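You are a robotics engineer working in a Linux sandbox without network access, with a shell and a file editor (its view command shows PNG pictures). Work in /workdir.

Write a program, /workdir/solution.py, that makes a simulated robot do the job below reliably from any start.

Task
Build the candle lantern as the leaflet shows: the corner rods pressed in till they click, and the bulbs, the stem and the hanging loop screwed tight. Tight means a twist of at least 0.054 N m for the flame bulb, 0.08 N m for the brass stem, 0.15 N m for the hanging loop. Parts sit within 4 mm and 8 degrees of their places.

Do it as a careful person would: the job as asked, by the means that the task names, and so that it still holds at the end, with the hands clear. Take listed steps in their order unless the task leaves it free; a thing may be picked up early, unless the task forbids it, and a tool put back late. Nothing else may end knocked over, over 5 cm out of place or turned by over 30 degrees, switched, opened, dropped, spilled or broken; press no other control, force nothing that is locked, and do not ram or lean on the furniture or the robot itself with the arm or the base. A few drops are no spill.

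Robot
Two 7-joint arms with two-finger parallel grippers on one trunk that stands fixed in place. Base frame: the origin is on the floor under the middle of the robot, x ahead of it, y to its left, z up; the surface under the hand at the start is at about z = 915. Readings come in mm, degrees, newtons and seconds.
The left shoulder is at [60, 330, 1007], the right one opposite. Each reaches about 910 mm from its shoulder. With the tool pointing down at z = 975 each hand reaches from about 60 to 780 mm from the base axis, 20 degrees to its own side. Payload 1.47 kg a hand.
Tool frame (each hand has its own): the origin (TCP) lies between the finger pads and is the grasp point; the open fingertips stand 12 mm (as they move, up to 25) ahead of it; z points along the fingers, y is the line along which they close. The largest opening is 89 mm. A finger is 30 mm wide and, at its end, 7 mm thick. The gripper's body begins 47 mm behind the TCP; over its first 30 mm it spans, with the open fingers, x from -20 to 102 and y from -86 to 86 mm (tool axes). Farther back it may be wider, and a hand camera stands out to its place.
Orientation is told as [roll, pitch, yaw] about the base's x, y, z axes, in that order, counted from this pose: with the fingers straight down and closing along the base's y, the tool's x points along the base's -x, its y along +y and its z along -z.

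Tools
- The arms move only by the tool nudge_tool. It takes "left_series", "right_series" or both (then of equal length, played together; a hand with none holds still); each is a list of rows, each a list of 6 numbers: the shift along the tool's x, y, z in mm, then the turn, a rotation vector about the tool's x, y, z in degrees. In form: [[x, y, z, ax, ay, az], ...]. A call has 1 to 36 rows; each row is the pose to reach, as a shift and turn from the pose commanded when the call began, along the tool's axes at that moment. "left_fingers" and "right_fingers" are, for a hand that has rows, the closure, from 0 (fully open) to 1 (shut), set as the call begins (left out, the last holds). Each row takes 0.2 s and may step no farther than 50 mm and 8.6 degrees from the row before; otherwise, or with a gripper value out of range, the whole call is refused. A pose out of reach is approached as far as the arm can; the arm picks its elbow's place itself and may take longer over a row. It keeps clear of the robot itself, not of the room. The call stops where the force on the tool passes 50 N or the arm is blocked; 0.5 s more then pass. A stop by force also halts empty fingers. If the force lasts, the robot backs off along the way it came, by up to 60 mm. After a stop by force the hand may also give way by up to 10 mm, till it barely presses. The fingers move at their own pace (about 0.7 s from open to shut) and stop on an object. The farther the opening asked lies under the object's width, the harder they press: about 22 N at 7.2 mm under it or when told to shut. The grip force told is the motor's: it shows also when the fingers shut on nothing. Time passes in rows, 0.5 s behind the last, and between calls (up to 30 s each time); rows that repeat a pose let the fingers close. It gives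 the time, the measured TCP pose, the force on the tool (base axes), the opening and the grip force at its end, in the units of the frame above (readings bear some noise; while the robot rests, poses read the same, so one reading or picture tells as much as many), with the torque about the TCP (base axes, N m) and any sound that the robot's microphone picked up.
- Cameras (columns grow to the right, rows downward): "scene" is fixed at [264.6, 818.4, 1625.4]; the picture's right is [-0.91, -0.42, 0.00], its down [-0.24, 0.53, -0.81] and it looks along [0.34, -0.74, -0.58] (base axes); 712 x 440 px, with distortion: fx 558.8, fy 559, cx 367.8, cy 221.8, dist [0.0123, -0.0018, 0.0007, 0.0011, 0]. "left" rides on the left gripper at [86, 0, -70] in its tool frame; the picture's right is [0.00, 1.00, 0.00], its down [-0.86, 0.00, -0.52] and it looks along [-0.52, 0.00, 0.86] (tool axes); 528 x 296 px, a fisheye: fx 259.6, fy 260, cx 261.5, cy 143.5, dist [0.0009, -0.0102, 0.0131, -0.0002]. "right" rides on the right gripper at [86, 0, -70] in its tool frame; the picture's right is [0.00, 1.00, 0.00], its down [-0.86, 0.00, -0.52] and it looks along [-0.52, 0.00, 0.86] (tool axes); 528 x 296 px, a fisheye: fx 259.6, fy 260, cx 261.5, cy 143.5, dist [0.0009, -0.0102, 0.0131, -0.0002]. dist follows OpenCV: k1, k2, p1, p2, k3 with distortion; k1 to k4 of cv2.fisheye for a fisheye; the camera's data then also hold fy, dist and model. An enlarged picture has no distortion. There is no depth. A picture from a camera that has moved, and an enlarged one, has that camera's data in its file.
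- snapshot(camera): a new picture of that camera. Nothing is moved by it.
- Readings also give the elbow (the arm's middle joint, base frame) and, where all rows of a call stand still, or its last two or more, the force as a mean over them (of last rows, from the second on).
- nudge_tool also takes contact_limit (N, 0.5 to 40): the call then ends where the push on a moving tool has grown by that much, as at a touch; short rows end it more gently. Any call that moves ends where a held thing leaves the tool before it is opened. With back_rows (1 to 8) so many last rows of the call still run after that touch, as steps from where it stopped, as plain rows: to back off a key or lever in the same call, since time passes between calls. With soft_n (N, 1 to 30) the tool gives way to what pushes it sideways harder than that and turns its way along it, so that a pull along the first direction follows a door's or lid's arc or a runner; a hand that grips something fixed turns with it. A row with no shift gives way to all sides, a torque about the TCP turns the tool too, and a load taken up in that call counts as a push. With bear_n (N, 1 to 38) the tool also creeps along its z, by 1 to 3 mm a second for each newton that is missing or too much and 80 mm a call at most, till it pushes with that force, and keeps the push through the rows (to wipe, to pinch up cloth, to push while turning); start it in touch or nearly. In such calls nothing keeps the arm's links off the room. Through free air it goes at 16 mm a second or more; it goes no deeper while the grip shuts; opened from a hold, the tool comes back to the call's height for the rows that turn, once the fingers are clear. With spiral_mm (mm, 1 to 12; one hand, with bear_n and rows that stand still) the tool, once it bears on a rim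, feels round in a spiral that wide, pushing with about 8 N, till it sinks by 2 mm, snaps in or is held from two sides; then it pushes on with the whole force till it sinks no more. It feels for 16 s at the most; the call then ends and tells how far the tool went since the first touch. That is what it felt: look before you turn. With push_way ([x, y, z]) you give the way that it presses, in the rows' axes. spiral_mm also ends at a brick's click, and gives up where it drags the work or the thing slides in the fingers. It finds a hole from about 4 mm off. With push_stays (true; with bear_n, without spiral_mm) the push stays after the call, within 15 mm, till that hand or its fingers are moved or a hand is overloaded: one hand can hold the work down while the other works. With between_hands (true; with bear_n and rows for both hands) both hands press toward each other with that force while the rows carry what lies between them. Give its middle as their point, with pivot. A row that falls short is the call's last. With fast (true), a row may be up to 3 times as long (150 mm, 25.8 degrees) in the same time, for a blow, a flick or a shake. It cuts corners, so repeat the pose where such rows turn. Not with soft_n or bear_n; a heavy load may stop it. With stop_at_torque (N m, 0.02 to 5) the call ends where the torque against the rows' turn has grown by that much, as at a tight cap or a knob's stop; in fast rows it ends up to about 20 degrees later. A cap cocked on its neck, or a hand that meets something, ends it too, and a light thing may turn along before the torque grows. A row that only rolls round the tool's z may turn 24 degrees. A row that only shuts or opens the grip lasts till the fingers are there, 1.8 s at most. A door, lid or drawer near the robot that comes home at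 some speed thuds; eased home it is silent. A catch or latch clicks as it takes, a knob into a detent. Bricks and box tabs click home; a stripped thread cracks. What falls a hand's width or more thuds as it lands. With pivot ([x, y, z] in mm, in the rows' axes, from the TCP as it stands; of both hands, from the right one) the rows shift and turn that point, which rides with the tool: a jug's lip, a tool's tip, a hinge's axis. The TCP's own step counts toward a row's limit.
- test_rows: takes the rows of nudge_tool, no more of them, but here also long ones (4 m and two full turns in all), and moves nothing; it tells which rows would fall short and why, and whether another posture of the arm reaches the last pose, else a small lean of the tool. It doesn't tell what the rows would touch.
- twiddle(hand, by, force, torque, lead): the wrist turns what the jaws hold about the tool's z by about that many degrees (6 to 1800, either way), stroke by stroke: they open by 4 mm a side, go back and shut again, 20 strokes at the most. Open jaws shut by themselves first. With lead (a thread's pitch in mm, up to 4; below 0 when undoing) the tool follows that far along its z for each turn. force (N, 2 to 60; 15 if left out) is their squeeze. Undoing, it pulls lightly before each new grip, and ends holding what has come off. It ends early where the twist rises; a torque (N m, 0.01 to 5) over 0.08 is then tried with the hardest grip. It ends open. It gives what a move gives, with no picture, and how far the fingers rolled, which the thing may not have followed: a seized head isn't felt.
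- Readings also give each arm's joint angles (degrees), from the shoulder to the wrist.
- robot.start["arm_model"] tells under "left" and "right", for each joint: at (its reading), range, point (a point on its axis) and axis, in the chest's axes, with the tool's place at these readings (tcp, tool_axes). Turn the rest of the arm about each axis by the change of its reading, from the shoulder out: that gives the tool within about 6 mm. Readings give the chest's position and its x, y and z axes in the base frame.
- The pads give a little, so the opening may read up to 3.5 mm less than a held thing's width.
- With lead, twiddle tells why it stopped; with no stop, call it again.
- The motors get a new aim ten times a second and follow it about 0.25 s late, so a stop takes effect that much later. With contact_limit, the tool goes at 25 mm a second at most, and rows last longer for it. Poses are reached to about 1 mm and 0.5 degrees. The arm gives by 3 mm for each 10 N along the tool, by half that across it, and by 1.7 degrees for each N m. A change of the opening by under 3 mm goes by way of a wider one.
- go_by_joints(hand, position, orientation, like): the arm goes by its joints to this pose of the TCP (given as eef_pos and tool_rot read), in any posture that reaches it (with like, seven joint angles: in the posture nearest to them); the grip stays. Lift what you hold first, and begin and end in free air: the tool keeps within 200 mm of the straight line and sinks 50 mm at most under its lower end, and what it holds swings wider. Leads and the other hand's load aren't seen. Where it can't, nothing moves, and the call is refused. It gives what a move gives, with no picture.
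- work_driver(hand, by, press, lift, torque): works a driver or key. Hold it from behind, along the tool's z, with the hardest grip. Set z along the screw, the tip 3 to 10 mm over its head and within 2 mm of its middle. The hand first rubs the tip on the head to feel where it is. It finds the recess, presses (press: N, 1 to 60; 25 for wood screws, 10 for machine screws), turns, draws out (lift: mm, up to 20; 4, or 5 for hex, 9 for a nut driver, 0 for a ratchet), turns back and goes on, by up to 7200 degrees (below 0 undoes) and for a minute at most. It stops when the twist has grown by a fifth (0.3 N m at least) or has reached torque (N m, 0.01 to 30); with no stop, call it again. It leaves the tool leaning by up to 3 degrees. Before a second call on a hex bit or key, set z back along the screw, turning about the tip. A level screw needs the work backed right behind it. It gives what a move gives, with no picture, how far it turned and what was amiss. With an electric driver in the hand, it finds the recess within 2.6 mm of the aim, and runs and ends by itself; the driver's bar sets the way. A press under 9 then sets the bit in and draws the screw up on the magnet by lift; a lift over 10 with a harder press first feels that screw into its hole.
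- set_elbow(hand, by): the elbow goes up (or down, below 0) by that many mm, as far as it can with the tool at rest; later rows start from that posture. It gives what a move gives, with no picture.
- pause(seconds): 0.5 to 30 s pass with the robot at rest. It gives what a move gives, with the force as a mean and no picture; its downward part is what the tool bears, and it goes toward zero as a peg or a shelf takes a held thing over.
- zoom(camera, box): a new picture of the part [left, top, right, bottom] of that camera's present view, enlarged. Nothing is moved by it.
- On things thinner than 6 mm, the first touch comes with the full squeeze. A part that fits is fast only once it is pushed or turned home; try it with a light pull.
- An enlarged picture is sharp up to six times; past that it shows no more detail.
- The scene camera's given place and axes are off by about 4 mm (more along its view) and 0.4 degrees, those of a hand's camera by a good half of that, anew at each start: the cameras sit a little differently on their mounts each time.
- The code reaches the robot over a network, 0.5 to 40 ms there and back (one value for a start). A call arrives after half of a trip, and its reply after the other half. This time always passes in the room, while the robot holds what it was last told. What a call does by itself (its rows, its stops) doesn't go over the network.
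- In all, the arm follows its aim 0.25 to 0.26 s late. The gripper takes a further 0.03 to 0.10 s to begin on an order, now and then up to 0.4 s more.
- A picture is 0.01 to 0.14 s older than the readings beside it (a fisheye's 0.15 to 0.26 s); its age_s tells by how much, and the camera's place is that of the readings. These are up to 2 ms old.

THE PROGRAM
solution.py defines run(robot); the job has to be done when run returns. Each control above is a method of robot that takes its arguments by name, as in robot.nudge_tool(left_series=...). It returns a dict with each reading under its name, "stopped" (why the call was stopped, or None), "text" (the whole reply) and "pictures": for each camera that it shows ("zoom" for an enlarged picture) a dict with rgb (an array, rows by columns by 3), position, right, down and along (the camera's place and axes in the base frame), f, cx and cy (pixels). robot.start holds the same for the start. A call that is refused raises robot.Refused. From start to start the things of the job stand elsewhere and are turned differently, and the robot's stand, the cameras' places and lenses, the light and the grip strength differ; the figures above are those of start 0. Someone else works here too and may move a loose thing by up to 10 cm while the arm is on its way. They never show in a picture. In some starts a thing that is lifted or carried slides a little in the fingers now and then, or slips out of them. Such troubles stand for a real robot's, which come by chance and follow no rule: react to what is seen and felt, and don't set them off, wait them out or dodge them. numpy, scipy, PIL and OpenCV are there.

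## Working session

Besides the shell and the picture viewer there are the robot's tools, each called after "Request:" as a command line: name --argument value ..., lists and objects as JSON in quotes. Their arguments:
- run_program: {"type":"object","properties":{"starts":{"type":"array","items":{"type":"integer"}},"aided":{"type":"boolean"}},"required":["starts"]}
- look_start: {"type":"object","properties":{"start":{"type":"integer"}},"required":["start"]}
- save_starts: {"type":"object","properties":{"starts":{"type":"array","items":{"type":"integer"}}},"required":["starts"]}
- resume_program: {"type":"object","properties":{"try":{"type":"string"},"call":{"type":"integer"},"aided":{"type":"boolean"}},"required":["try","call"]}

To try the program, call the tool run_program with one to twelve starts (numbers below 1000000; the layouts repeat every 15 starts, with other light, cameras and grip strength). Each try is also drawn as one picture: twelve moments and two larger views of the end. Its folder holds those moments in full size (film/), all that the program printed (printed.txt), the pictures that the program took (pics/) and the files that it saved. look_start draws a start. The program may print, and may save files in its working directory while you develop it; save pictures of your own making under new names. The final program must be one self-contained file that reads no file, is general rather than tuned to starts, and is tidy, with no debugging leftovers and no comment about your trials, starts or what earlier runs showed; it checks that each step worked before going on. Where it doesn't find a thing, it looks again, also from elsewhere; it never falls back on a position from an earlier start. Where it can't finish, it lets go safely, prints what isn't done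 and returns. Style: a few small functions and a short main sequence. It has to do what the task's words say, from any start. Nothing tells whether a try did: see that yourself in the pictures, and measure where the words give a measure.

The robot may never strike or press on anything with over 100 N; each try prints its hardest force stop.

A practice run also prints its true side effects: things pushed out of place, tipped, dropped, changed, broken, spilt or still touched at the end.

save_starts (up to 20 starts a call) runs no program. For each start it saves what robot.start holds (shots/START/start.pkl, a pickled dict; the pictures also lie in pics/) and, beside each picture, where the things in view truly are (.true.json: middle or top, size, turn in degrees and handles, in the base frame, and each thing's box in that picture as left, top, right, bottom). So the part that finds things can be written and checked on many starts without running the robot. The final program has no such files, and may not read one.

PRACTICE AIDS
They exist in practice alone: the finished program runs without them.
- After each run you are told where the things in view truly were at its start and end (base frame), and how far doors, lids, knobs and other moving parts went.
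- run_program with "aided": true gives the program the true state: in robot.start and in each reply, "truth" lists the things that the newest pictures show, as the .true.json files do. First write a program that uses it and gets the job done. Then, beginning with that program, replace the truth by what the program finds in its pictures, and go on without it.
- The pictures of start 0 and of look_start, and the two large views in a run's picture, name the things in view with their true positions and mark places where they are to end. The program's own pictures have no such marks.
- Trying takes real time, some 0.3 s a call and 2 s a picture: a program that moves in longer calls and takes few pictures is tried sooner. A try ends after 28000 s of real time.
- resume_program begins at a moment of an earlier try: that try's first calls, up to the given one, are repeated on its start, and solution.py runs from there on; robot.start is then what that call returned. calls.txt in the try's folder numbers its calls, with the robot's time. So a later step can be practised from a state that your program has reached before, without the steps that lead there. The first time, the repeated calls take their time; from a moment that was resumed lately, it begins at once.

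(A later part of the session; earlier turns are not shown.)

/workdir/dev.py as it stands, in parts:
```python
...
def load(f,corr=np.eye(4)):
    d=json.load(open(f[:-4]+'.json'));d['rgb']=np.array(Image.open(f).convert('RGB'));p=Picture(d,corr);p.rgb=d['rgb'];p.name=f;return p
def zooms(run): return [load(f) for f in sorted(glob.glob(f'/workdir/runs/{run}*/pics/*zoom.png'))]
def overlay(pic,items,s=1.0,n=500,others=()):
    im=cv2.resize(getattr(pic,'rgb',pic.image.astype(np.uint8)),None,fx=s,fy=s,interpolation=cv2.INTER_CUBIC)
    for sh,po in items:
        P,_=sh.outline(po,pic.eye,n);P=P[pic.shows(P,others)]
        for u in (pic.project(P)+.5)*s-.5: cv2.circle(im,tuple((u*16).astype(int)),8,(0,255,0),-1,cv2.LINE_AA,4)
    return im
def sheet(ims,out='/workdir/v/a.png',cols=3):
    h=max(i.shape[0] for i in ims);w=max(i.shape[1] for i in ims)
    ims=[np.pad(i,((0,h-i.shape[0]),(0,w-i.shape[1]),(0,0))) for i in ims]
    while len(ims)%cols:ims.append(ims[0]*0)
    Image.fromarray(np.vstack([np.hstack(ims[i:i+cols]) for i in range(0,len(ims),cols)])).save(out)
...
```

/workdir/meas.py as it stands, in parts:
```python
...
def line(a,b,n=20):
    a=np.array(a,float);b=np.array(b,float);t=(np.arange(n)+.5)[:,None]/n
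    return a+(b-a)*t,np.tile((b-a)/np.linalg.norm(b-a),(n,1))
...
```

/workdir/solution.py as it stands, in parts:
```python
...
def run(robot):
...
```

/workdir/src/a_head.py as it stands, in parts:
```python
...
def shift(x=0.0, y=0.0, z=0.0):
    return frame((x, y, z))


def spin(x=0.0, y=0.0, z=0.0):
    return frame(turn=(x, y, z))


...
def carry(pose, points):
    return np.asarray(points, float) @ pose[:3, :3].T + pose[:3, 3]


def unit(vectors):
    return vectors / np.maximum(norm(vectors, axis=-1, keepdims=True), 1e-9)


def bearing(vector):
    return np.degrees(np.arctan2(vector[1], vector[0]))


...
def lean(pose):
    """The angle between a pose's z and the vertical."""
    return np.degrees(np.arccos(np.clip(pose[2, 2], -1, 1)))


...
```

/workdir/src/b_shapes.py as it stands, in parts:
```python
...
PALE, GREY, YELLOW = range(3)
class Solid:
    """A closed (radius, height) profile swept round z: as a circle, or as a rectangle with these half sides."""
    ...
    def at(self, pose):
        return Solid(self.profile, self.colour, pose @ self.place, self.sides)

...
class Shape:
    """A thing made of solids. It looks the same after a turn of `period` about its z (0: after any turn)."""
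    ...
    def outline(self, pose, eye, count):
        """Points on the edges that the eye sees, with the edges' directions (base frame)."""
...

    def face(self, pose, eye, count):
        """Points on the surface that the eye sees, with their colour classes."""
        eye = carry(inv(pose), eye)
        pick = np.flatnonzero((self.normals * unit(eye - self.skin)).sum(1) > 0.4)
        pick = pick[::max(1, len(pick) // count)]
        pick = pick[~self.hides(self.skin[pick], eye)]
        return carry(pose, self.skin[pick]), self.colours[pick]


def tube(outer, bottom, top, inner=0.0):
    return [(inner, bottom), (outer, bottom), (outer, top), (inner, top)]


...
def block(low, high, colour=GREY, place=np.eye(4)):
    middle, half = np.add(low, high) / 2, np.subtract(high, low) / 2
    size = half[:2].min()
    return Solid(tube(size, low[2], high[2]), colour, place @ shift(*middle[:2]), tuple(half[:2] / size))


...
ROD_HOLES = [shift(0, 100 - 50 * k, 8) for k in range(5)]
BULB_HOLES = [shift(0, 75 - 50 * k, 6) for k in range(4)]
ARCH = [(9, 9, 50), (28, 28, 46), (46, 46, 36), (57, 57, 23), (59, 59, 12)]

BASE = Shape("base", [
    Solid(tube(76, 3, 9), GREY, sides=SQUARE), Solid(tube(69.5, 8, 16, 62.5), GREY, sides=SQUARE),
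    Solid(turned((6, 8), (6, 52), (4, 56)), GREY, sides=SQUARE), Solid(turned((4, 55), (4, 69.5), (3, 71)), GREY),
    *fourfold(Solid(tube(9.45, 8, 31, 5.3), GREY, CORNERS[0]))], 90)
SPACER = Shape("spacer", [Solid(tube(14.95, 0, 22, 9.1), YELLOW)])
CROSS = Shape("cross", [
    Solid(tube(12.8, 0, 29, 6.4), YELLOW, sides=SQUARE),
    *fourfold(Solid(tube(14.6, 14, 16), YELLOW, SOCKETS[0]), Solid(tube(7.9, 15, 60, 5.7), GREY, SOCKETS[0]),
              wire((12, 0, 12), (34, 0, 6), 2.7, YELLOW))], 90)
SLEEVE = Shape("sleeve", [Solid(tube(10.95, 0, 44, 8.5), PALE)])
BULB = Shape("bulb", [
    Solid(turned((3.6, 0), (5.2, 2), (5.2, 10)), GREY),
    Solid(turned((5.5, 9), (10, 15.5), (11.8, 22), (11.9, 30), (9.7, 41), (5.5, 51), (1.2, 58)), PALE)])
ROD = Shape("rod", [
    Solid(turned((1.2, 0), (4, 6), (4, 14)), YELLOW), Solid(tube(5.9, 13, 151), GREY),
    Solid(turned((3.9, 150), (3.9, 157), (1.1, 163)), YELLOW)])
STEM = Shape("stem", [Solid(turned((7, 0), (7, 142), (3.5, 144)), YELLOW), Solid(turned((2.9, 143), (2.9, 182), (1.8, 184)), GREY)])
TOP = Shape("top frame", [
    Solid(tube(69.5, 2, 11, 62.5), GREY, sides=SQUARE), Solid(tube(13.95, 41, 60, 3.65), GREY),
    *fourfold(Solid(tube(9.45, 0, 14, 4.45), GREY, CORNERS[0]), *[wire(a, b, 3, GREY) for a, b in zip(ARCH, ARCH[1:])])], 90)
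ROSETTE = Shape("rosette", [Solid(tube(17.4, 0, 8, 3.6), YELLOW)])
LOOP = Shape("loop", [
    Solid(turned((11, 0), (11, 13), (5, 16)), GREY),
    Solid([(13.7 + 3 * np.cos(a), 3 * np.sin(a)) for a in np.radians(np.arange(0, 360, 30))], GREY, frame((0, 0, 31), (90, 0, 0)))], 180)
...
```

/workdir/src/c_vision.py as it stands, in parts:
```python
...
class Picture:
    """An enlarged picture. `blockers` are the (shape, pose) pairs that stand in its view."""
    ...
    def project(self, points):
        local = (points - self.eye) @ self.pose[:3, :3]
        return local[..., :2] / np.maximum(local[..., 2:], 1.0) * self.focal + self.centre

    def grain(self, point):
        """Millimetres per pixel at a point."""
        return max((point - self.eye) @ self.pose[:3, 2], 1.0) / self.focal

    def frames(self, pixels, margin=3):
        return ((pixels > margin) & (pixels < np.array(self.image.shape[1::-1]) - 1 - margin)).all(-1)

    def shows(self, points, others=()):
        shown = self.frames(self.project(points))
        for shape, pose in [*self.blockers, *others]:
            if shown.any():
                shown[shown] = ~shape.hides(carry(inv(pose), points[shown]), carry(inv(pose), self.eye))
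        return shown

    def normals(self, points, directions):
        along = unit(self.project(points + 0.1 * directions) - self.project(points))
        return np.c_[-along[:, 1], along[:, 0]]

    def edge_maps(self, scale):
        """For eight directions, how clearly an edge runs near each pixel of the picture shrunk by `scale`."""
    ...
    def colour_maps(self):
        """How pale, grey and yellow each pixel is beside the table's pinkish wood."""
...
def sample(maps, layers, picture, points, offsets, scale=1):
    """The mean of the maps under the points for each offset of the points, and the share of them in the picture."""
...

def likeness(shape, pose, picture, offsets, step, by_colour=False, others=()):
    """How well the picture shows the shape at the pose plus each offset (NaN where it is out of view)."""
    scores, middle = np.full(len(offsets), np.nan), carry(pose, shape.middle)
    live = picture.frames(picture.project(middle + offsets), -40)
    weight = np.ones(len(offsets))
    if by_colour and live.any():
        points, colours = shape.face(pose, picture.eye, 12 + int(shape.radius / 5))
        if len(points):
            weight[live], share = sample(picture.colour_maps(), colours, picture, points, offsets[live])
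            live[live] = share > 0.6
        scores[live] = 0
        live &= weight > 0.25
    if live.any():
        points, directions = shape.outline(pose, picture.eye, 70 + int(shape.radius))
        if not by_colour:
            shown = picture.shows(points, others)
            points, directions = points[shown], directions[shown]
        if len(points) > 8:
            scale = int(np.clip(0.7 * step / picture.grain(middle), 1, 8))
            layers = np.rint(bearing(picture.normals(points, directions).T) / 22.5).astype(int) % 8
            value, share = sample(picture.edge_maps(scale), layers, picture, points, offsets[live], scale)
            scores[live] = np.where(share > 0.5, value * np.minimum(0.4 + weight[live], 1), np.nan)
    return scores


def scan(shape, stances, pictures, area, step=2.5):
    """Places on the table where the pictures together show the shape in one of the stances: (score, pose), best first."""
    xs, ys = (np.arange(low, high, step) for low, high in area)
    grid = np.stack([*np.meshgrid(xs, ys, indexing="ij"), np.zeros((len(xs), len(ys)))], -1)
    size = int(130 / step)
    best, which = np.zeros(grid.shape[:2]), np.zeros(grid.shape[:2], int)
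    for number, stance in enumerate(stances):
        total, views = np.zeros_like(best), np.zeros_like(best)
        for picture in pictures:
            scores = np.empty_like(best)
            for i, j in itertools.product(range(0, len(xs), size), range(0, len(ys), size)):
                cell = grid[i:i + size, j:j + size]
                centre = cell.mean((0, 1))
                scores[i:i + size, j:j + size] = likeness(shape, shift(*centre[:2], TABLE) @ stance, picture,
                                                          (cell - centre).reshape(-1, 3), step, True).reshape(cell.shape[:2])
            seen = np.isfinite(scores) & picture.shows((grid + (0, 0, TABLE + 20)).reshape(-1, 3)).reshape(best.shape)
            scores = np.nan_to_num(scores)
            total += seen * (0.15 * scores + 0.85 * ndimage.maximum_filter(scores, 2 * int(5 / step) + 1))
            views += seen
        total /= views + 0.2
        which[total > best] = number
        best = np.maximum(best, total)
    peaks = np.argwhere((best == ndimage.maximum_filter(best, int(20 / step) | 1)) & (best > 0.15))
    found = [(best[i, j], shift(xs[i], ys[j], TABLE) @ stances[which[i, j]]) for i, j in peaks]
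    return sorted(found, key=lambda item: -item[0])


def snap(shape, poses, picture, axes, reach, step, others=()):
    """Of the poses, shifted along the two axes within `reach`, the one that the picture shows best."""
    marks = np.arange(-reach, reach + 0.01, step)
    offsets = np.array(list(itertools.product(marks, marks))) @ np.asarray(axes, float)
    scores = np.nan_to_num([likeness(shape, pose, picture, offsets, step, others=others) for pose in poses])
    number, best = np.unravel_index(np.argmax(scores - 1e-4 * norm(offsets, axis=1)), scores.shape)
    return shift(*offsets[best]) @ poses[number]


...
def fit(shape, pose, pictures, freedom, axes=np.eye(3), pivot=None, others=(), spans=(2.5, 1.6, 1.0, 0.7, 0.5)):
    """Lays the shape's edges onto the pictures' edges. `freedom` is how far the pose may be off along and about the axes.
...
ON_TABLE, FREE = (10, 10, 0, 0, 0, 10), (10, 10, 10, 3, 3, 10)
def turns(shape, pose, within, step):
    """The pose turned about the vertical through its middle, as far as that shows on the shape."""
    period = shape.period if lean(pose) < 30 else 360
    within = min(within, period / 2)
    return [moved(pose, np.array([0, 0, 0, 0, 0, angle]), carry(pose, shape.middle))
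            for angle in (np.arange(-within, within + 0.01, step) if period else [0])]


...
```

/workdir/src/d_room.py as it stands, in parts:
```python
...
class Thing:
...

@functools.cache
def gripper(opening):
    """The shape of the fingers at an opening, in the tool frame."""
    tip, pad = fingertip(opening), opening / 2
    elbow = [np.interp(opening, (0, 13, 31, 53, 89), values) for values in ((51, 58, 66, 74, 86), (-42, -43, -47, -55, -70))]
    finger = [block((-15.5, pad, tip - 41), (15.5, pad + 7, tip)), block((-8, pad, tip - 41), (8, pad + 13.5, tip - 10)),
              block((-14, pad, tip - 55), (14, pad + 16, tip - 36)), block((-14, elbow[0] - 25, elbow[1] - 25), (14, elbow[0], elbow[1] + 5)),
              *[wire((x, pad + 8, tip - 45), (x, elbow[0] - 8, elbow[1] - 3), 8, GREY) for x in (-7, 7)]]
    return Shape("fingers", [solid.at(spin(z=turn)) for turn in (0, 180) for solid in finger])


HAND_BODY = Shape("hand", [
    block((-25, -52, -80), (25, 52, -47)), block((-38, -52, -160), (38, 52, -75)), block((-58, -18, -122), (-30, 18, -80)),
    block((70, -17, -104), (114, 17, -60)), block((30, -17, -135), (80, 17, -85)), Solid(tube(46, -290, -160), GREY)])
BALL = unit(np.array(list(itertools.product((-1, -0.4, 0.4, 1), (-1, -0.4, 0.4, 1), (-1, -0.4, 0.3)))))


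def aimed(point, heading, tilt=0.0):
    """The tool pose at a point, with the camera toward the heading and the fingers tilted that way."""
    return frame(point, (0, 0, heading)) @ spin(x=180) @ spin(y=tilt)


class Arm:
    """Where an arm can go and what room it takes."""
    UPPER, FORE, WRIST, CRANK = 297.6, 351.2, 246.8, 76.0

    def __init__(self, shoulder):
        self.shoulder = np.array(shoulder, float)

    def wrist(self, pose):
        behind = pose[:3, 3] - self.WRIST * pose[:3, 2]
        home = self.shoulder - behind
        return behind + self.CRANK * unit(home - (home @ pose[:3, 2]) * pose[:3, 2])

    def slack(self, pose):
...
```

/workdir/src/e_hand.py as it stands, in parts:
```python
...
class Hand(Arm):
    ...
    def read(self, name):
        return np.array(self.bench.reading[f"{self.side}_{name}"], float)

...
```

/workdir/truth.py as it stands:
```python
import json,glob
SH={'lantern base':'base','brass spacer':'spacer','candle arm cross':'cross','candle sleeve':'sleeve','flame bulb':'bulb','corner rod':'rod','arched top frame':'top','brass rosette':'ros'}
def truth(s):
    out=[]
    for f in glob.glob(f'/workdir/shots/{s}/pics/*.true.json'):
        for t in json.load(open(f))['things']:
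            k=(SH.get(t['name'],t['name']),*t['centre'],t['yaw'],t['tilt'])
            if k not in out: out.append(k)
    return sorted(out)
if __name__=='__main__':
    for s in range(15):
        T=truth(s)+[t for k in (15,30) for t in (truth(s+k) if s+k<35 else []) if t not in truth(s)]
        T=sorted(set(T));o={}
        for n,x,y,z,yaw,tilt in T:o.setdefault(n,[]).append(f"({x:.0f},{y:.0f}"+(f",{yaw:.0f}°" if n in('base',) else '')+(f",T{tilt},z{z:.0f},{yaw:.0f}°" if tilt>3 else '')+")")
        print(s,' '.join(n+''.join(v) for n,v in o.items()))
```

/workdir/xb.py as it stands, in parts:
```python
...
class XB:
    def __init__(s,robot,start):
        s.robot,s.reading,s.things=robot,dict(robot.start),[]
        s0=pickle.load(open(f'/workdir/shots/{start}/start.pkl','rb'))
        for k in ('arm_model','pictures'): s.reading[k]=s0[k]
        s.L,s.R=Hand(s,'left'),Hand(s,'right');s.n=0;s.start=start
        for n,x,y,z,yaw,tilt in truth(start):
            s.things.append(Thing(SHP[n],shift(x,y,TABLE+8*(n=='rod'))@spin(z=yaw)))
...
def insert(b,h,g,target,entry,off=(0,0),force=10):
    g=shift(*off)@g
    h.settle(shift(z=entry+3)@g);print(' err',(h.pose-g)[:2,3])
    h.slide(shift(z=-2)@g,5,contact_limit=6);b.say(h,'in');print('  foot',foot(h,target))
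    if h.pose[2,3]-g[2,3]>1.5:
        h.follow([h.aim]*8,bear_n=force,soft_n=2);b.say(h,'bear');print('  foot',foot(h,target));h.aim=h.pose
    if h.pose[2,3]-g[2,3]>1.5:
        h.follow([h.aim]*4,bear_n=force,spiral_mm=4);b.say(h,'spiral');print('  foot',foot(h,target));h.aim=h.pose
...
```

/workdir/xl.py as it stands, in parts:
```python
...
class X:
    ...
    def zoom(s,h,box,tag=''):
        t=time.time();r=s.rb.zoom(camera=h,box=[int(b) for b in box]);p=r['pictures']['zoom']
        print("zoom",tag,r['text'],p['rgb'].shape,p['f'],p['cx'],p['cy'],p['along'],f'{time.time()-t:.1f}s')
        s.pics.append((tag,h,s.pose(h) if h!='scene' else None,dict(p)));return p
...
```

View /workdir/v/a.png

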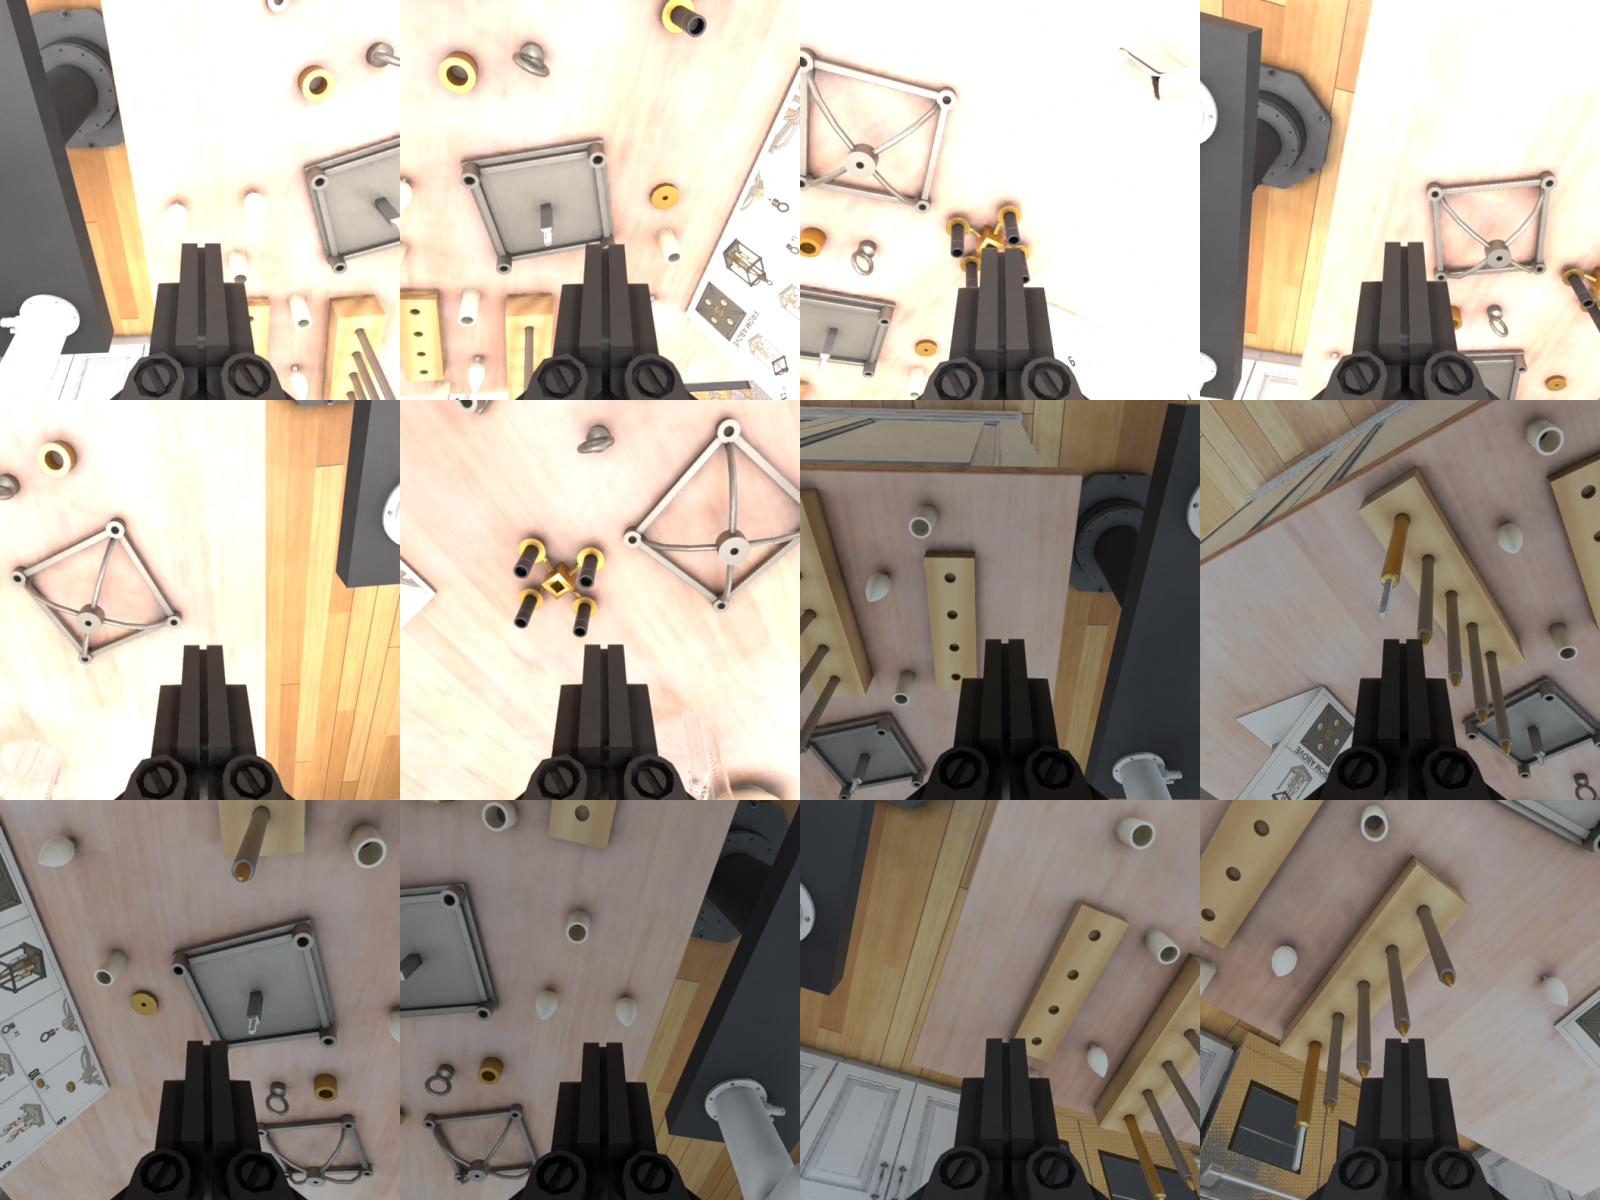

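```bash
cd /workdir; python3 - <<'E'
import sys;sys.path.insert(0,'/workdir')
from dev import *
# top-down rectified mosaics of the far area from the scene and hand cams
def rect(p,z,x=(650,1000),y=(-200,650),s=0.6):
    X,Y=np.meshgrid(np.arange(x[1],x[0],-1/s),np.arange(y[1],y[0],-1/s),indexing='ij')
    g=p.project(np.dstack([X,Y,X*0+z])).astype(np.float32);return cv2.remap(p.rgb,g[...,0],g[...,1],cv2.INTER_LINEAR)
ims=[]
for s in (0,1,2,3,4,5,6,7,8,9,10,11,12,13,14):
    d=pickle.load(open(f'shots/{s+15}/start.pkl','rb'))['pictures']['scene'];p=Picture(d);p.rgb=np.asarray(d['rgb'])
    im=rect(p,915,s=.55)
    for x in range(700,1000,100):cv2.line(im,(0,int((1000-x)*.55)),(2000,int((1000-x)*.55)),(0,0,255),1)
    for y in range(-200,650,200):cv2.line(im,(int((650-y)*.55),0),(int((650-y)*.55),999),(0,0,255),1)
    cv2.putText(im,str(s),(5,20),0,.7,(255,0,0),2);ims.append(im)
sheet(ims,cols=3)
E
```

```text
(no output)
```

View /workdir/v/a.png

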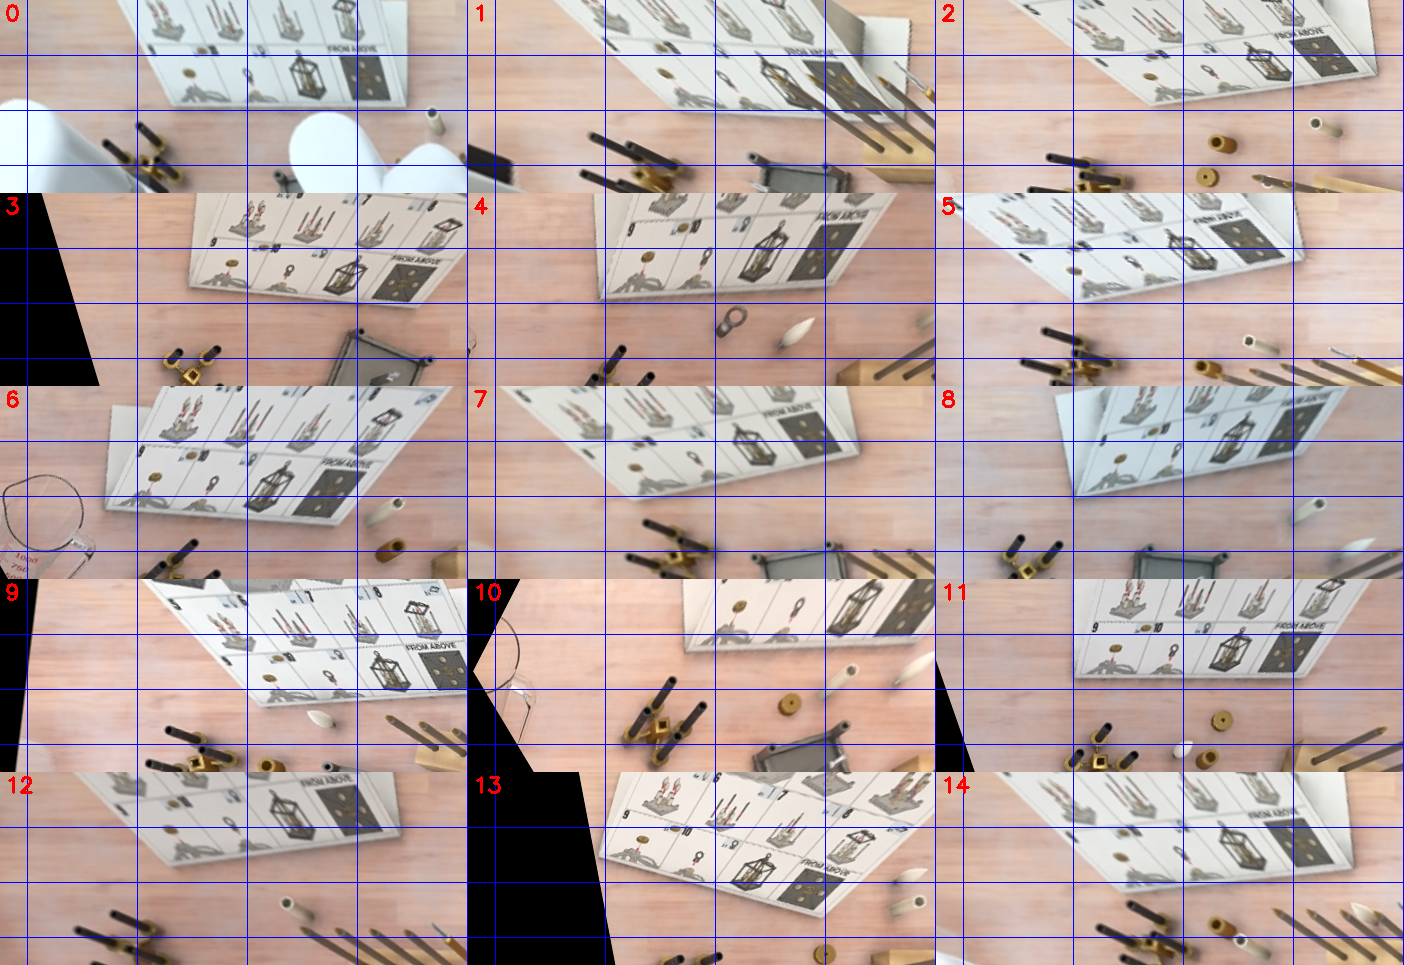

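```bash
cd /workdir; cat > t.py <<'E'
import sys;sys.path.insert(0,'/workdir')
from dev import *
def leaf(W=420,L=300,a=28,T=3,F=180):
    return Shape("leaflet",[block((0,-W/2,0),(T,W/2,L),PALE,shift(z=3)@spin(y=a)),block((0,-W/2,0),(F,W/2,3),PALE)],360)
S=leaf()
ims=[]
for s,(x,y,yaw) in ((0,(805,120,0)),(6,(761,245,-4.4))):
    P=zooms(f'016_start{s}/../016_start{s}') if 0 else [load(f) for f in sorted(glob.glob(f'/workdir/runs/016_start{s}/pics/*zoom.png'))]
    d=pickle.load(open(f'shots/{s}/start.pkl','rb'))['pictures']['scene'];p=Picture(d);p.rgb=np.asarray(d['rgb'])
    pose=shift(x,y,915)@spin(z=yaw)
    use=[P[1],P[2],P[8],p]
    pose=snap(S,[pose@spin(z=a) for a in np.arange(-3,3.1,1)],P[1],np.eye(3)[:2],20,2)
    pose,sh=fit(S,pose,use[:3],(20,20,0,0,0,5),spans=(10,6,4,2));print(pose[:3,3],bearing(pose[:3,0]),sh)
    ims+=[cv2.resize(overlay(q,[(S,pose)],n=600)[:528,:528],(400,400),interpolation=cv2.INTER_AREA) if q is not p else overlay(q,[(S,pose)],n=600)[20:420,0:400] for q in use]
sheet(ims,cols=4)
E
python3 t.py
```

```text
[793.6  116.16 915.  ] -0.16959386459536416 0.42935467
[762.83 250.8  915.  ] -6.284559584731166 0.277584
```

View /workdir/v/a.png

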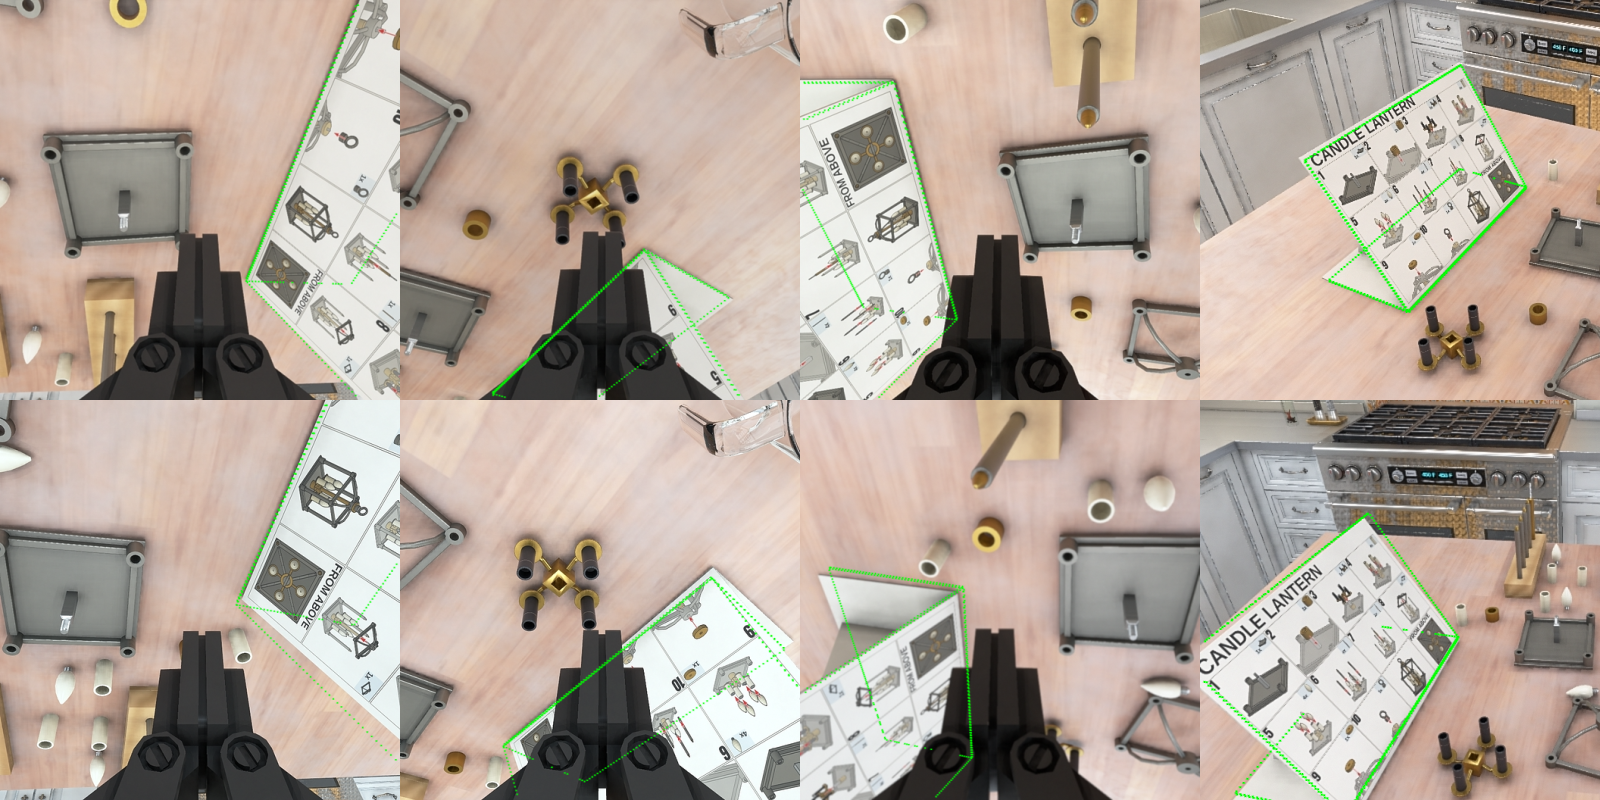

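```bash
cd /workdir; python3 - <<'E'
s=open('src/b_shapes.py').read()
s=s.replace('''ROD_RACK = Shape("rod rack", [block((-32, -130, 0), (32, 130, 38), YELLOW)], 180)
BULB_RACK = Shape("bulb rack", [block((-27, -98, 0), (27, 98, 20), YELLOW)], 180)''','''ROD_RACK = Shape("rod rack", [block((-32, -130, 0), (32, 130, 38), YELLOW)], 180)
FULL_RACK = Shape("full rod rack", [*ROD_RACK.solids, *[solid.at(hole) for part, hole in zip([ROD] * 4 + [STEM], ROD_HOLES)
                                                        for solid in part.solids]], 360)
BULB_RACK = Shape("bulb rack", [block((-27, -98, 0), (27, 98, 19), YELLOW), *[Solid(tube(6, 19, 20), GREY, shift(0, 75 - 50 * k)) for k in range(4)]], 180)
LEAFLET = Shape("leaflet", [block((0, -210, 0), (4, 210, 300), PALE, shift(z=3) @ spin(y=28))], 360)''')
s=s.replace("BULB_HOLES = [shift(0, 75 - 50 * k, 6) for k in range(4)]\n","")
open('src/b_shapes.py','w').write(s)
s=open('src/c_vision.py').read()
s=s.replace('''    best, which = np.zeros(grid.shape[:2]), np.zeros(grid.shape[:2], int)
    for number''','''    best, which = np.zeros(grid.shape[:2]), np.zeros(grid.shape[:2], int)
    sparse, middle = max(1, int(8 / step)), carry(stances[0], shape.middle)[2]
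    probes = grid[::sparse, ::sparse] + (0, 0, TABLE + middle)
    open_to = [np.kron(picture.shows(probes.reshape(-1, 3), others).reshape(probes.shape[:2]), np.ones((sparse, sparse), bool))[:len(xs), :len(ys)]
               for picture in pictures]
    for number''')
s=s.replace('''        for picture in pictures:
            scores = np.empty_like(best)
            for i, j in itertools.product(range(0, len(xs), size), range(0, len(ys), size)):
                cell = grid[i:i + size, j:j + size]
''','''        for picture, seen in zip(pictures, open_to):
            scores = np.full_like(best, np.nan)
            for i, j in itertools.product(range(0, len(xs), size), range(0, len(ys), size)):
                cell = grid[i:i + size, j:j + size]
                if not seen[i:i + size, j:j + size].any():
                    continue
''')
s=s.replace("seen = np.isfinite(scores) & picture.shows((grid + (0, 0, TABLE + 20)).reshape(-1, 3)).reshape(best.shape)","seen = seen & np.isfinite(scores)")
s=s.replace("def scan(shape, stances, pictures, area, step=2.5):","def scan(shape, stances, pictures, area, step=2.5, others=()):")
open('src/c_vision.py','w').write(s)
E
cat > sv.py <<'E'
import sys;sys.path.insert(0,'/workdir')
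from dev import *
from truth import truth
def survey_pics(run):
    P=[load(f) for f in sorted(glob.glob(f'/workdir/runs/{run}/pics/*zoom.png'))]
    for p,(side,pose,o) in zip(P,pickle.load(open(f'/workdir/runs/{run}/poses.pkl','rb'))): p.blockers=[(gripper(round(o)),pose)];p.side=side
    return P
E
cat > t.py <<'E'
from sv import *
AREA=((270,850),(-440,580))
for s in (0,10):
    P=survey_pics(f'016_start{s}');T=truth(s)
    for sh,step,yaws,area in ((BASE,7,range(0,90,9),AREA),(TOP,6,range(0,90,8),AREA),(CROSS,5,range(0,90,10),AREA),(FULL_RACK,6,range(-24,25,4),AREA),(BULB_RACK,6,range(0,180,8),AREA),(LEAFLET,10,range(-24,25,4),((700,920),(-100,400))),(SLEEVE,2.5,[0],AREA),(BULB,2.5,[0],AREA),(SPACER,2.5,[0],AREA),(ROSETTE,2.5,[0],AREA),(LOOP,2.5,range(0,180,30),AREA)):
        t=time.time();f=scan(sh,[spin(z=a) for a in yaws],P,area,step)
        print(s,sh.name,f'{time.time()-t:.1f}s',' '.join(f'{sc:.2f}({p[0,3]:.0f},{p[1,3]:.0f},{bearing(p[:3,0]):.0f})' for sc,p in f[:7 if sh in(SLEEVE,BULB) else 3]))
E
python3 t.py
```

```text
0 base 5.6s 0.54(599,43,9) 0.44(438,288,0) 0.40(424,288,0)
0 top frame 15.0s 0.56(438,292,0) 0.43(606,40,8) 0.43(594,46,8)
0 cross 7.0s 0.53(675,360,70) 0.27(705,335,20) 0.23(835,20,30)
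0 full rod rack 7.9s 0.50(606,-230,4) 0.40(612,-278,8) 0.32(618,-332,8)
0 bulb rack 5.2s 0.35(420,-170,0) 0.34(414,-188,0) 0.31(606,-278,8)
0 leaflet 0.2s 0.51(800,200,-8) 0.46(800,260,-16) 0.45(820,280,-16)
0 sleeve 1.3s 0.59(322,-122,0) 0.54(532,-292,0) 0.53(752,-150,0) 0.45(345,122,0) 0.39(412,-70,0) 0.36(832,62,0) 0.36(470,48,0)
0 bulb 0.7s 0.60(412,-70,0) 0.56(470,48,0) 0.55(490,-212,0) 0.50(828,68,0) 0.45(812,72,0) 0.42(392,68,0) 0.42(322,-125,0)
0 spacer 0.6s 0.73(588,242,0) 0.40(678,360,0) 0.39(662,320,0)
0 rosette 0.5s 0.50(585,242,0) 0.37(635,378,0) 0.36(662,320,0)
0 loop 4.6s 0.49(328,-220,150) 0.41(380,242,90) 0.41(375,260,90)
10 base 7.0s 0.52(620,36,18) 0.27(655,393,27) 0.27(655,407,36)
10 top frame 16.2s 0.51(528,346,24) 0.45(618,40,24) 0.26(582,166,16)
10 cross 7.1s 0.47(715,310,0) 0.30(700,335,50) 0.28(750,330,60)
10 full rod rack 8.8s 0.49(624,-254,4) 0.40(630,-302,4) 0.40(624,-206,4)
10 bulb rack 5.7s 0.38(468,-218,0) 0.37(306,478,0) 0.37(306,526,0)
10 leaflet 0.2s 0.33(800,-90,20) 0.28(750,-40,24) 0.27(730,40,12)
10 sleeve 1.3s 0.60(490,-362,0) 0.55(540,-130,0) 0.45(452,-42,0) 0.42(790,-2,0) 0.37(840,-420,0) 0.34(820,-422,0) 0.29(545,-292,0)
10 bulb 0.8s 0.52(550,-288,0) 0.49(490,-362,0) 0.42(540,-128,0) 0.37(808,-130,0) 0.37(452,-42,0) 0.36(470,55,0) 0.35(382,40,0)
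10 spacer 0.6s 0.69(530,185,0) 0.49(758,312,0) 0.42(718,315,0)
10 rosette 0.6s 0.72(770,60,0) 0.47(532,178,0) 0.44(670,302,0)
10 loop 5.8s 0.57(590,205,150) 0.45(722,272,30) 0.43(762,312,30)
```

```bash
cd /workdir; cat > t.py <<'E'
from sv import *
import cProfile,pstats
AREA=((270,850),(-440,580))
P=survey_pics(f'016_start0')
scan(BASE,[spin(z=0)],P,AREA,7)
cProfile.run("scan(TOP,[spin(z=a) for a in range(0,90,8)],P,AREA,6)",'/tmp/p')
pstats.Stats('/tmp/p').sort_stats('cumtime').print_stats(12)
E
python3 t.py | cut -c1-150 | tail -18
```

```text
   Ordered by: cumulative time
   List reduced from 193 to 12 due to restriction <12>

   ncalls  tottime  percall  cumtime  percall filename:lineno(function)
        1    0.000    0.000   17.088   17.088 {built-in method builtins.exec}
        1    0.000    0.000   17.088   17.088 <string>:1(<module>)
        1    0.056    0.056   17.088   17.088 /workdir/src/c_vision.py:121(scan)
     2772    0.118    0.000   16.640    0.006 /workdir/src/c_vision.py:96(likeness)
     5083    0.590    0.000   12.629    0.002 /workdir/src/b_shapes.py:61(hides)
   111706    4.268    0.000   11.236    0.000 /workdir/src/b_shapes.py:34(holds)
     2299    0.493    0.000    9.703    0.004 /workdir/src/b_shapes.py:75(outline)
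   124645    4.313    0.000    4.331    0.000 /workdir/src/a_head.py:39(carry)
     2772    0.082    0.000    4.228    0.002 /workdir/src/b_shapes.py:90(face)
     5071    1.845    0.000    2.252    0.000 /workdir/src/c_vision.py:85(sample)
   219333    1.283    0.000    1.283    0.000 {method 'reduce' of 'numpy.ufunc' objects}
```

```bash
cd /workdir; python3 - <<'E'
s=open('src/c_vision.py').read()
a=s.index("def likeness(");b=s.index("def scan(")
s=s[:a]+'''@functools.cache
def sketch(shape, direction):
    """A shape's edge points with their directions and its face points with their colours, as seen from afar."""
    eye = shape.middle + 450 * unit(np.array(direction))
    return shape.outline(np.eye(4), eye, 70 + int(shape.radius)), shape.face(eye, 14 + int(shape.radius / 4))


def edge_score(picture, points, directions, offsets, step):
    """How clearly the picture shows these edges at each offset (NaN where they are out of view)."""
    if len(points) < 9:
        return np.full(len(offsets), np.nan)
    scale = int(np.clip(0.7 * step / picture.grain(points.mean(0)), 1, 8))
    layers = np.rint(bearing(picture.normals(points, directions).T) / 22.5).astype(int) % 8
    value, share = sample(picture.edge_maps(scale), layers, picture, points, offsets, scale)
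    return np.where(share > 0.5, value, np.nan)


def likeness(shape, pose, picture, offsets, step):
    """How well colours and edges show the shape at the pose plus each offset (NaN where it is out of view)."""
    scores = np.full(len(offsets), np.nan)
    live = picture.frames(picture.project(carry(pose, shape.middle) + offsets), -40)
    (points, directions), (face, colours) = sketch(shape, tuple(np.rint(8 * unit(carry(inv(pose), picture.eye) - shape.middle))))
    if live.any() and len(face):
        weight, share = sample(picture.colour_maps(), colours, picture, carry(pose, face), offsets[live])
        scores[live] = np.where(share > 0.6, 0, np.nan)
        likely = (share > 0.6) & (weight > 0.25)
        live[live] = likely
        if live.any():
            edges = edge_score(picture, carry(pose, points), directions @ pose[:3, :3].T, offsets[live], step)
            scores[live] = edges * np.minimum(0.4 + weight[likely], 1)
    return scores


'''+s[b:]
s=s.replace("(cell - centre).reshape(-1, 3), step, True)","(cell - centre).reshape(-1, 3), step)")
s=s.replace('''    scores = np.nan_to_num([likeness(shape, pose, picture, offsets, step, others=others) for pose in poses])
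''','''    scores = np.zeros((len(poses), len(offsets)))
    for number, pose in enumerate(poses):
        points, directions = shape.outline(pose, picture.eye, 70 + int(shape.radius))
        shown = picture.shows(points, others)
        scores[number] = np.nan_to_num(edge_score(picture, points[shown], directions[shown], offsets, step))
''')
open('src/c_vision.py','w').write(s)
s=open('src/b_shapes.py').read()
s=s.replace('''    def face(self, pose, eye, count):
        """Points on the surface that the eye sees, with their colour classes."""
        eye = carry(inv(pose), eye)
''','''    def face(self, eye, count):
        """Points on the surface that the eye sees, with their colour classes (own frame)."""
''').replace("return carry(pose, self.skin[pick]), self.colours[pick]","return self.skin[pick], self.colours[pick]")
open('src/b_shapes.py','w').write(s)
E
cat > src/f_find.py <<'E'


# ---------------------------------------------------------------- finding things

AREA = np.array([(270.0, 860.0), (-450.0, 600.0)])


def resting(shape, tilt):
    """The shape tipped by an angle, at rest on the plane z = 0 with its middle over the origin."""
    pose = spin(y=tilt) @ shift(*-shape.middle * (1, 1, tilt > 0))
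    return shift(z=-carry(pose, shape.cloud)[:, 2].min()) @ pose


def stances(shape, tilts, step):
    """The shape at rest in each tilt, turned about the vertical in steps that move its rim by about `step`."""
    result = []
    for tilt in tilts:
        period = 360 if tilt else shape.period
        count = max(1, int(period * np.radians(shape.radius) / (2.2 * step)))
        result += [spin(z=period * k / count) @ resting(shape, tilt) for k in range(count)]
    return result


def confirm(shape, pose, pictures, others, freedom=ON_TABLE):
    """The pose that the pictures agree on, and how well they show the shape there."""
    probes = carry(pose, shape.skin[::8])
    views = [picture for picture in pictures if picture.shows(probes, others).mean() > 0.5]
    if not views:
        return pose, 0.0
    pose = fit(shape, pose, views, freedom, others=others, spans=(6, 4, 2.5, 1.5))[0]
    shares = sorted(fit(shape, pose, [view], (2, 2, 0, 0, 0, 2), others=others, spans=(3, 2, 1.2))[1] for view in views)
    return pose, 0.5 * shares[-1] + 0.5 * sum(shares) / (len(shares) + 0.2)


def find_large(shape, pictures, others, area=AREA, step=6.0):
    """The one thing of a large shape."""
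    found = [(score, *confirm(shape, pose, pictures, others)) for score, pose in scan(shape, stances(shape, [0], step), pictures, area, step, others)[:4]]
    if not found:
        return None, 0.0
    score, pose, share = max(found, key=lambda item: item[0] + item[2])
    return Thing(shape, pose), score + share


LYING = {SLEEVE: 90, BULB: 96, SPACER: 90, LOOP: 97, ROD: 90, STEM: 90}


def find_small(wanted, pictures, others, area=AREA, least=0.8):
    """Loose parts on the table, standing or lying: of each shape at most as many as `wanted` lists."""
    found = []
    for shape in dict.fromkeys(wanted):
        lying = stances(shape, [LYING[shape]], 2.5) if shape in LYING else []
        for score, pose in scan(shape, stances(shape, [0], 2.5), pictures, area, 2.5, others)[:wanted.count(shape) + 4]:
            found.append((shape, score, *confirm(shape, pose, pictures, others)))
            if lying and score + found[-1][3] < 1.25:
                for score, pose in scan(shape, lying, pictures, pose[:2, 3:] + (-25, 25), 2.5, others)[:1]:
                    found.append((shape, score, *confirm(shape, pose, pictures, others, (10, 10, 4, 0, 0, 10))))
    things, wanted = [], list(wanted)
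    for shape, score, pose, share in sorted(found, key=lambda item: -item[1] - item[3]):
        thing = Thing(shape, pose);thing.score=(score,share)
        if shape in wanted and score + share > least and all(norm(thing.middle - other.middle) > 20 for other in things):
            wanted.remove(shape)
            things.append(thing)
    return things,found
E
cat > t.py <<'E'
from sv import *
import sys
for s in map(int,sys.argv[1:]):
    P=survey_pics(f'016_start{s}');T=truth(s);big=[];t=time.time();o=f'{s}:'
    for sh in (BASE,FULL_RACK,CROSS,TOP,BULB_RACK):
        th,sc=find_large(sh,P,big);big.append(th);p=th.pose
        o+=f' {sh.name} {sc:.2f}({p[0,3]:.0f},{p[1,3]:.0f},{bearing(p[:3,0]):.0f})'
    print(o,f'{time.time()-t:.0f}s');t=time.time()
    things,found=find_small([SLEEVE]*4+[BULB]*4+[SPACER,ROSETTE,LOOP],P,big)
    nm={'sleeve':'sleeve','bulb':'bulb','spacer':'spacer','rosette':'ros'};o=''
    for th in things:
        c=[norm(th.middle[:2]-q[1:3]) for q in T if q[0]==nm.get(th.shape.name)]
        o+=f" {th.shape.name[:3]}{'L' if lean(th.pose)>30 else ''} {th.score[0]:.2f}+{th.score[1]:.2f}"+(f"[{min(c):.0f}]" if c and min(c)<6 else f"({th.middle[0]:.0f},{th.middle[1]:.0f})")
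    rest=sorted([(a+c,sh.name,carry(p,sh.middle)[:2].round(),round(lean(p))) for sh,a,p,c in found if not any(th.pose is p for th in things)],key=lambda x:-x[0])[:3]
    print('  ',o,'| rest',[(round(float(a),2),n,p.tolist(),l) for a,n,p,l in rest],f'{time.time()-t:.0f}s',flush=True)
    pickle.dump([(t.shape.name,t.pose) for t in big+things],open(f'v/found_{s}.pkl','wb'))
E
(python3 t.py 0 3 > /tmp/o1 2>&1 &  python3 t.py 6 10 > /tmp/o2 2>&1; wait); cat /tmp/o1 /tmp/o2
```

```text
0: base 1.27(601,49,9) full rod rack 1.33(605,-230,6) cross 1.10(676,364,72) top frame 1.14(439,291,1) bulb rack 0.69(577,-448,136) 32s
    spa 0.73+0.84[3] bulL 0.61+0.82[1] sle 0.59+0.83[1] bul 0.54+0.84[2] bul 0.55+0.82[3] bul 0.59+0.74[5] loo 0.55+0.74(331,-222) sle 0.47+0.73[3] sle 0.55+0.64[1] sle 0.51+0.41[3] ros 0.39+0.51(638,377) | rest [(1.14, 'loop', [392.0, 229.0], 97), (1.06, 'bulb', [815.0, 78.0], 0), (1.06, 'bulb', [828.0, 67.0], 0)] 21s
3: base 1.31(655,-25,68) full rod rack 1.46(593,-306,-0) cross 1.26(662,306,49) top frame 1.06(452,293,83) bulb rack 0.86(430,-269,5) 26s
    spa 0.71+0.94[1] ros 0.72+0.92[2] bul 0.69+0.91[2] loo 0.67+0.88(530,107) bul 0.65+0.90[1] sle 0.65+0.83[1] sle 0.60+0.84[1] bul 0.57+0.85[1] sle 0.60+0.65[2] bul 0.46+0.43(845,50) sleL 0.36+0.49(837,61) | rest [(1.14, 'bulb', [402.0, -69.0], 0), (1.06, 'rosette', [506.0, -0.0], 0), (1.03, 'spacer', [672.0, 317.0], 90)] 22s
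6: base 1.32(545,38,-0) full rod rack 1.19(654,-254,0) cross 1.16(631,360,80) top frame 1.08(435,286,77) bulb rack 0.61(416,-165,0) 34s
    ros 0.76+0.73[1] bul 0.63+0.83[4] bul 0.61+0.78[1] spa 0.67+0.70[4] bul 0.54+0.81[5] sle 0.58+0.74[3] sle 0.56+0.74[1] loo 0.57+0.70(354,-192) sle 0.51+0.68[2] sle 0.59+0.59[2] bul 0.46+0.51(788,190) | rest [(0.98, 'sleeve', [794.0, 207.0], 90), (0.97, 'sleeve', [794.0, 207.0], 90), (0.95, 'loop', [639.0, 410.0], 0)] 23s
10: base 1.10(624,36,15) full rod rack 1.40(626,-254,4) cross 1.22(713,308,5) top frame 1.15(528,343,21) bulb rack 1.10(469,-221,-1) 31s
    ros 0.74+0.92[3] spa 0.68+0.77[3] loo 0.62+0.78(595,204) sle 0.61+0.78[4] bul 0.51+0.81[1] sle 0.56+0.76[1] sle 0.43+0.74[2] sle 0.50+0.66[1] bul 0.34+0.74[3] bul 0.38+0.67[1] bul 0.34+0.66[3] | rest [(0.96, 'spacer', [719.0, 260.0], 90), (0.95, 'rosette', [532.0, 179.0], 0), (0.95, 'loop', [679.0, 291.0], 97)] 24s
```

```bash
cd /workdir; cat > t.py <<'E'
from sv import *
ims=[]
for s,g in ((3,(430,-269,5)),(6,(416,-195,0)),(0,(420,-200,0))):
    P=survey_pics(f'016_start{s}');pose=shift(*g[:2],915)@spin(z=g[2])
    for k in (6,10):
        p=P[k];po=snap(BULB_RACK,turns(BULB_RACK,pose,6,1),p,np.eye(3)[:2],40,2);po,sh=fit(BULB_RACK,po,[p],ON_TABLE);print(s,k,po[:3,3],bearing(po[:3,0]),sh)
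        im=overlay(p,[(BULB_RACK,po)],s=1.3,n=250);c=(p.project(carry(po,BULB_RACK.middle))*1.3).astype(int);c=np.clip(c,200,486)
        ims.append(im[c[1]-200:c[1]+200,c[0]-200:c[0]+200])
        if k==6:
            m=(p.colour_maps().transpose(1,2,0)[...,[2,0,1]]*255).astype(np.uint8);ims.append(cv2.resize(m,(400,400)))
sheet(ims,cols=3)
E
python3 t.py
```

```text
3 6 [ 430.19 -274.66  915.  ] 5.365517435468358 0.8497833
3 10 [ 429.23 -268.73  915.  ] 5.270589703305833 0.41697317
6 6 [ 423.92 -224.86  915.  ] -0.047273468935218464 0.83262414
6 10 [ 415.64 -214.05  915.  ] -0.11006539803424581 0.5056162
0 6 [ 420.75 -227.12  915.  ] -0.0644512860235957 0.6111988
0 10 [ 418.58 -215.67  915.  ] -0.13081501010209157 0.3671999
```

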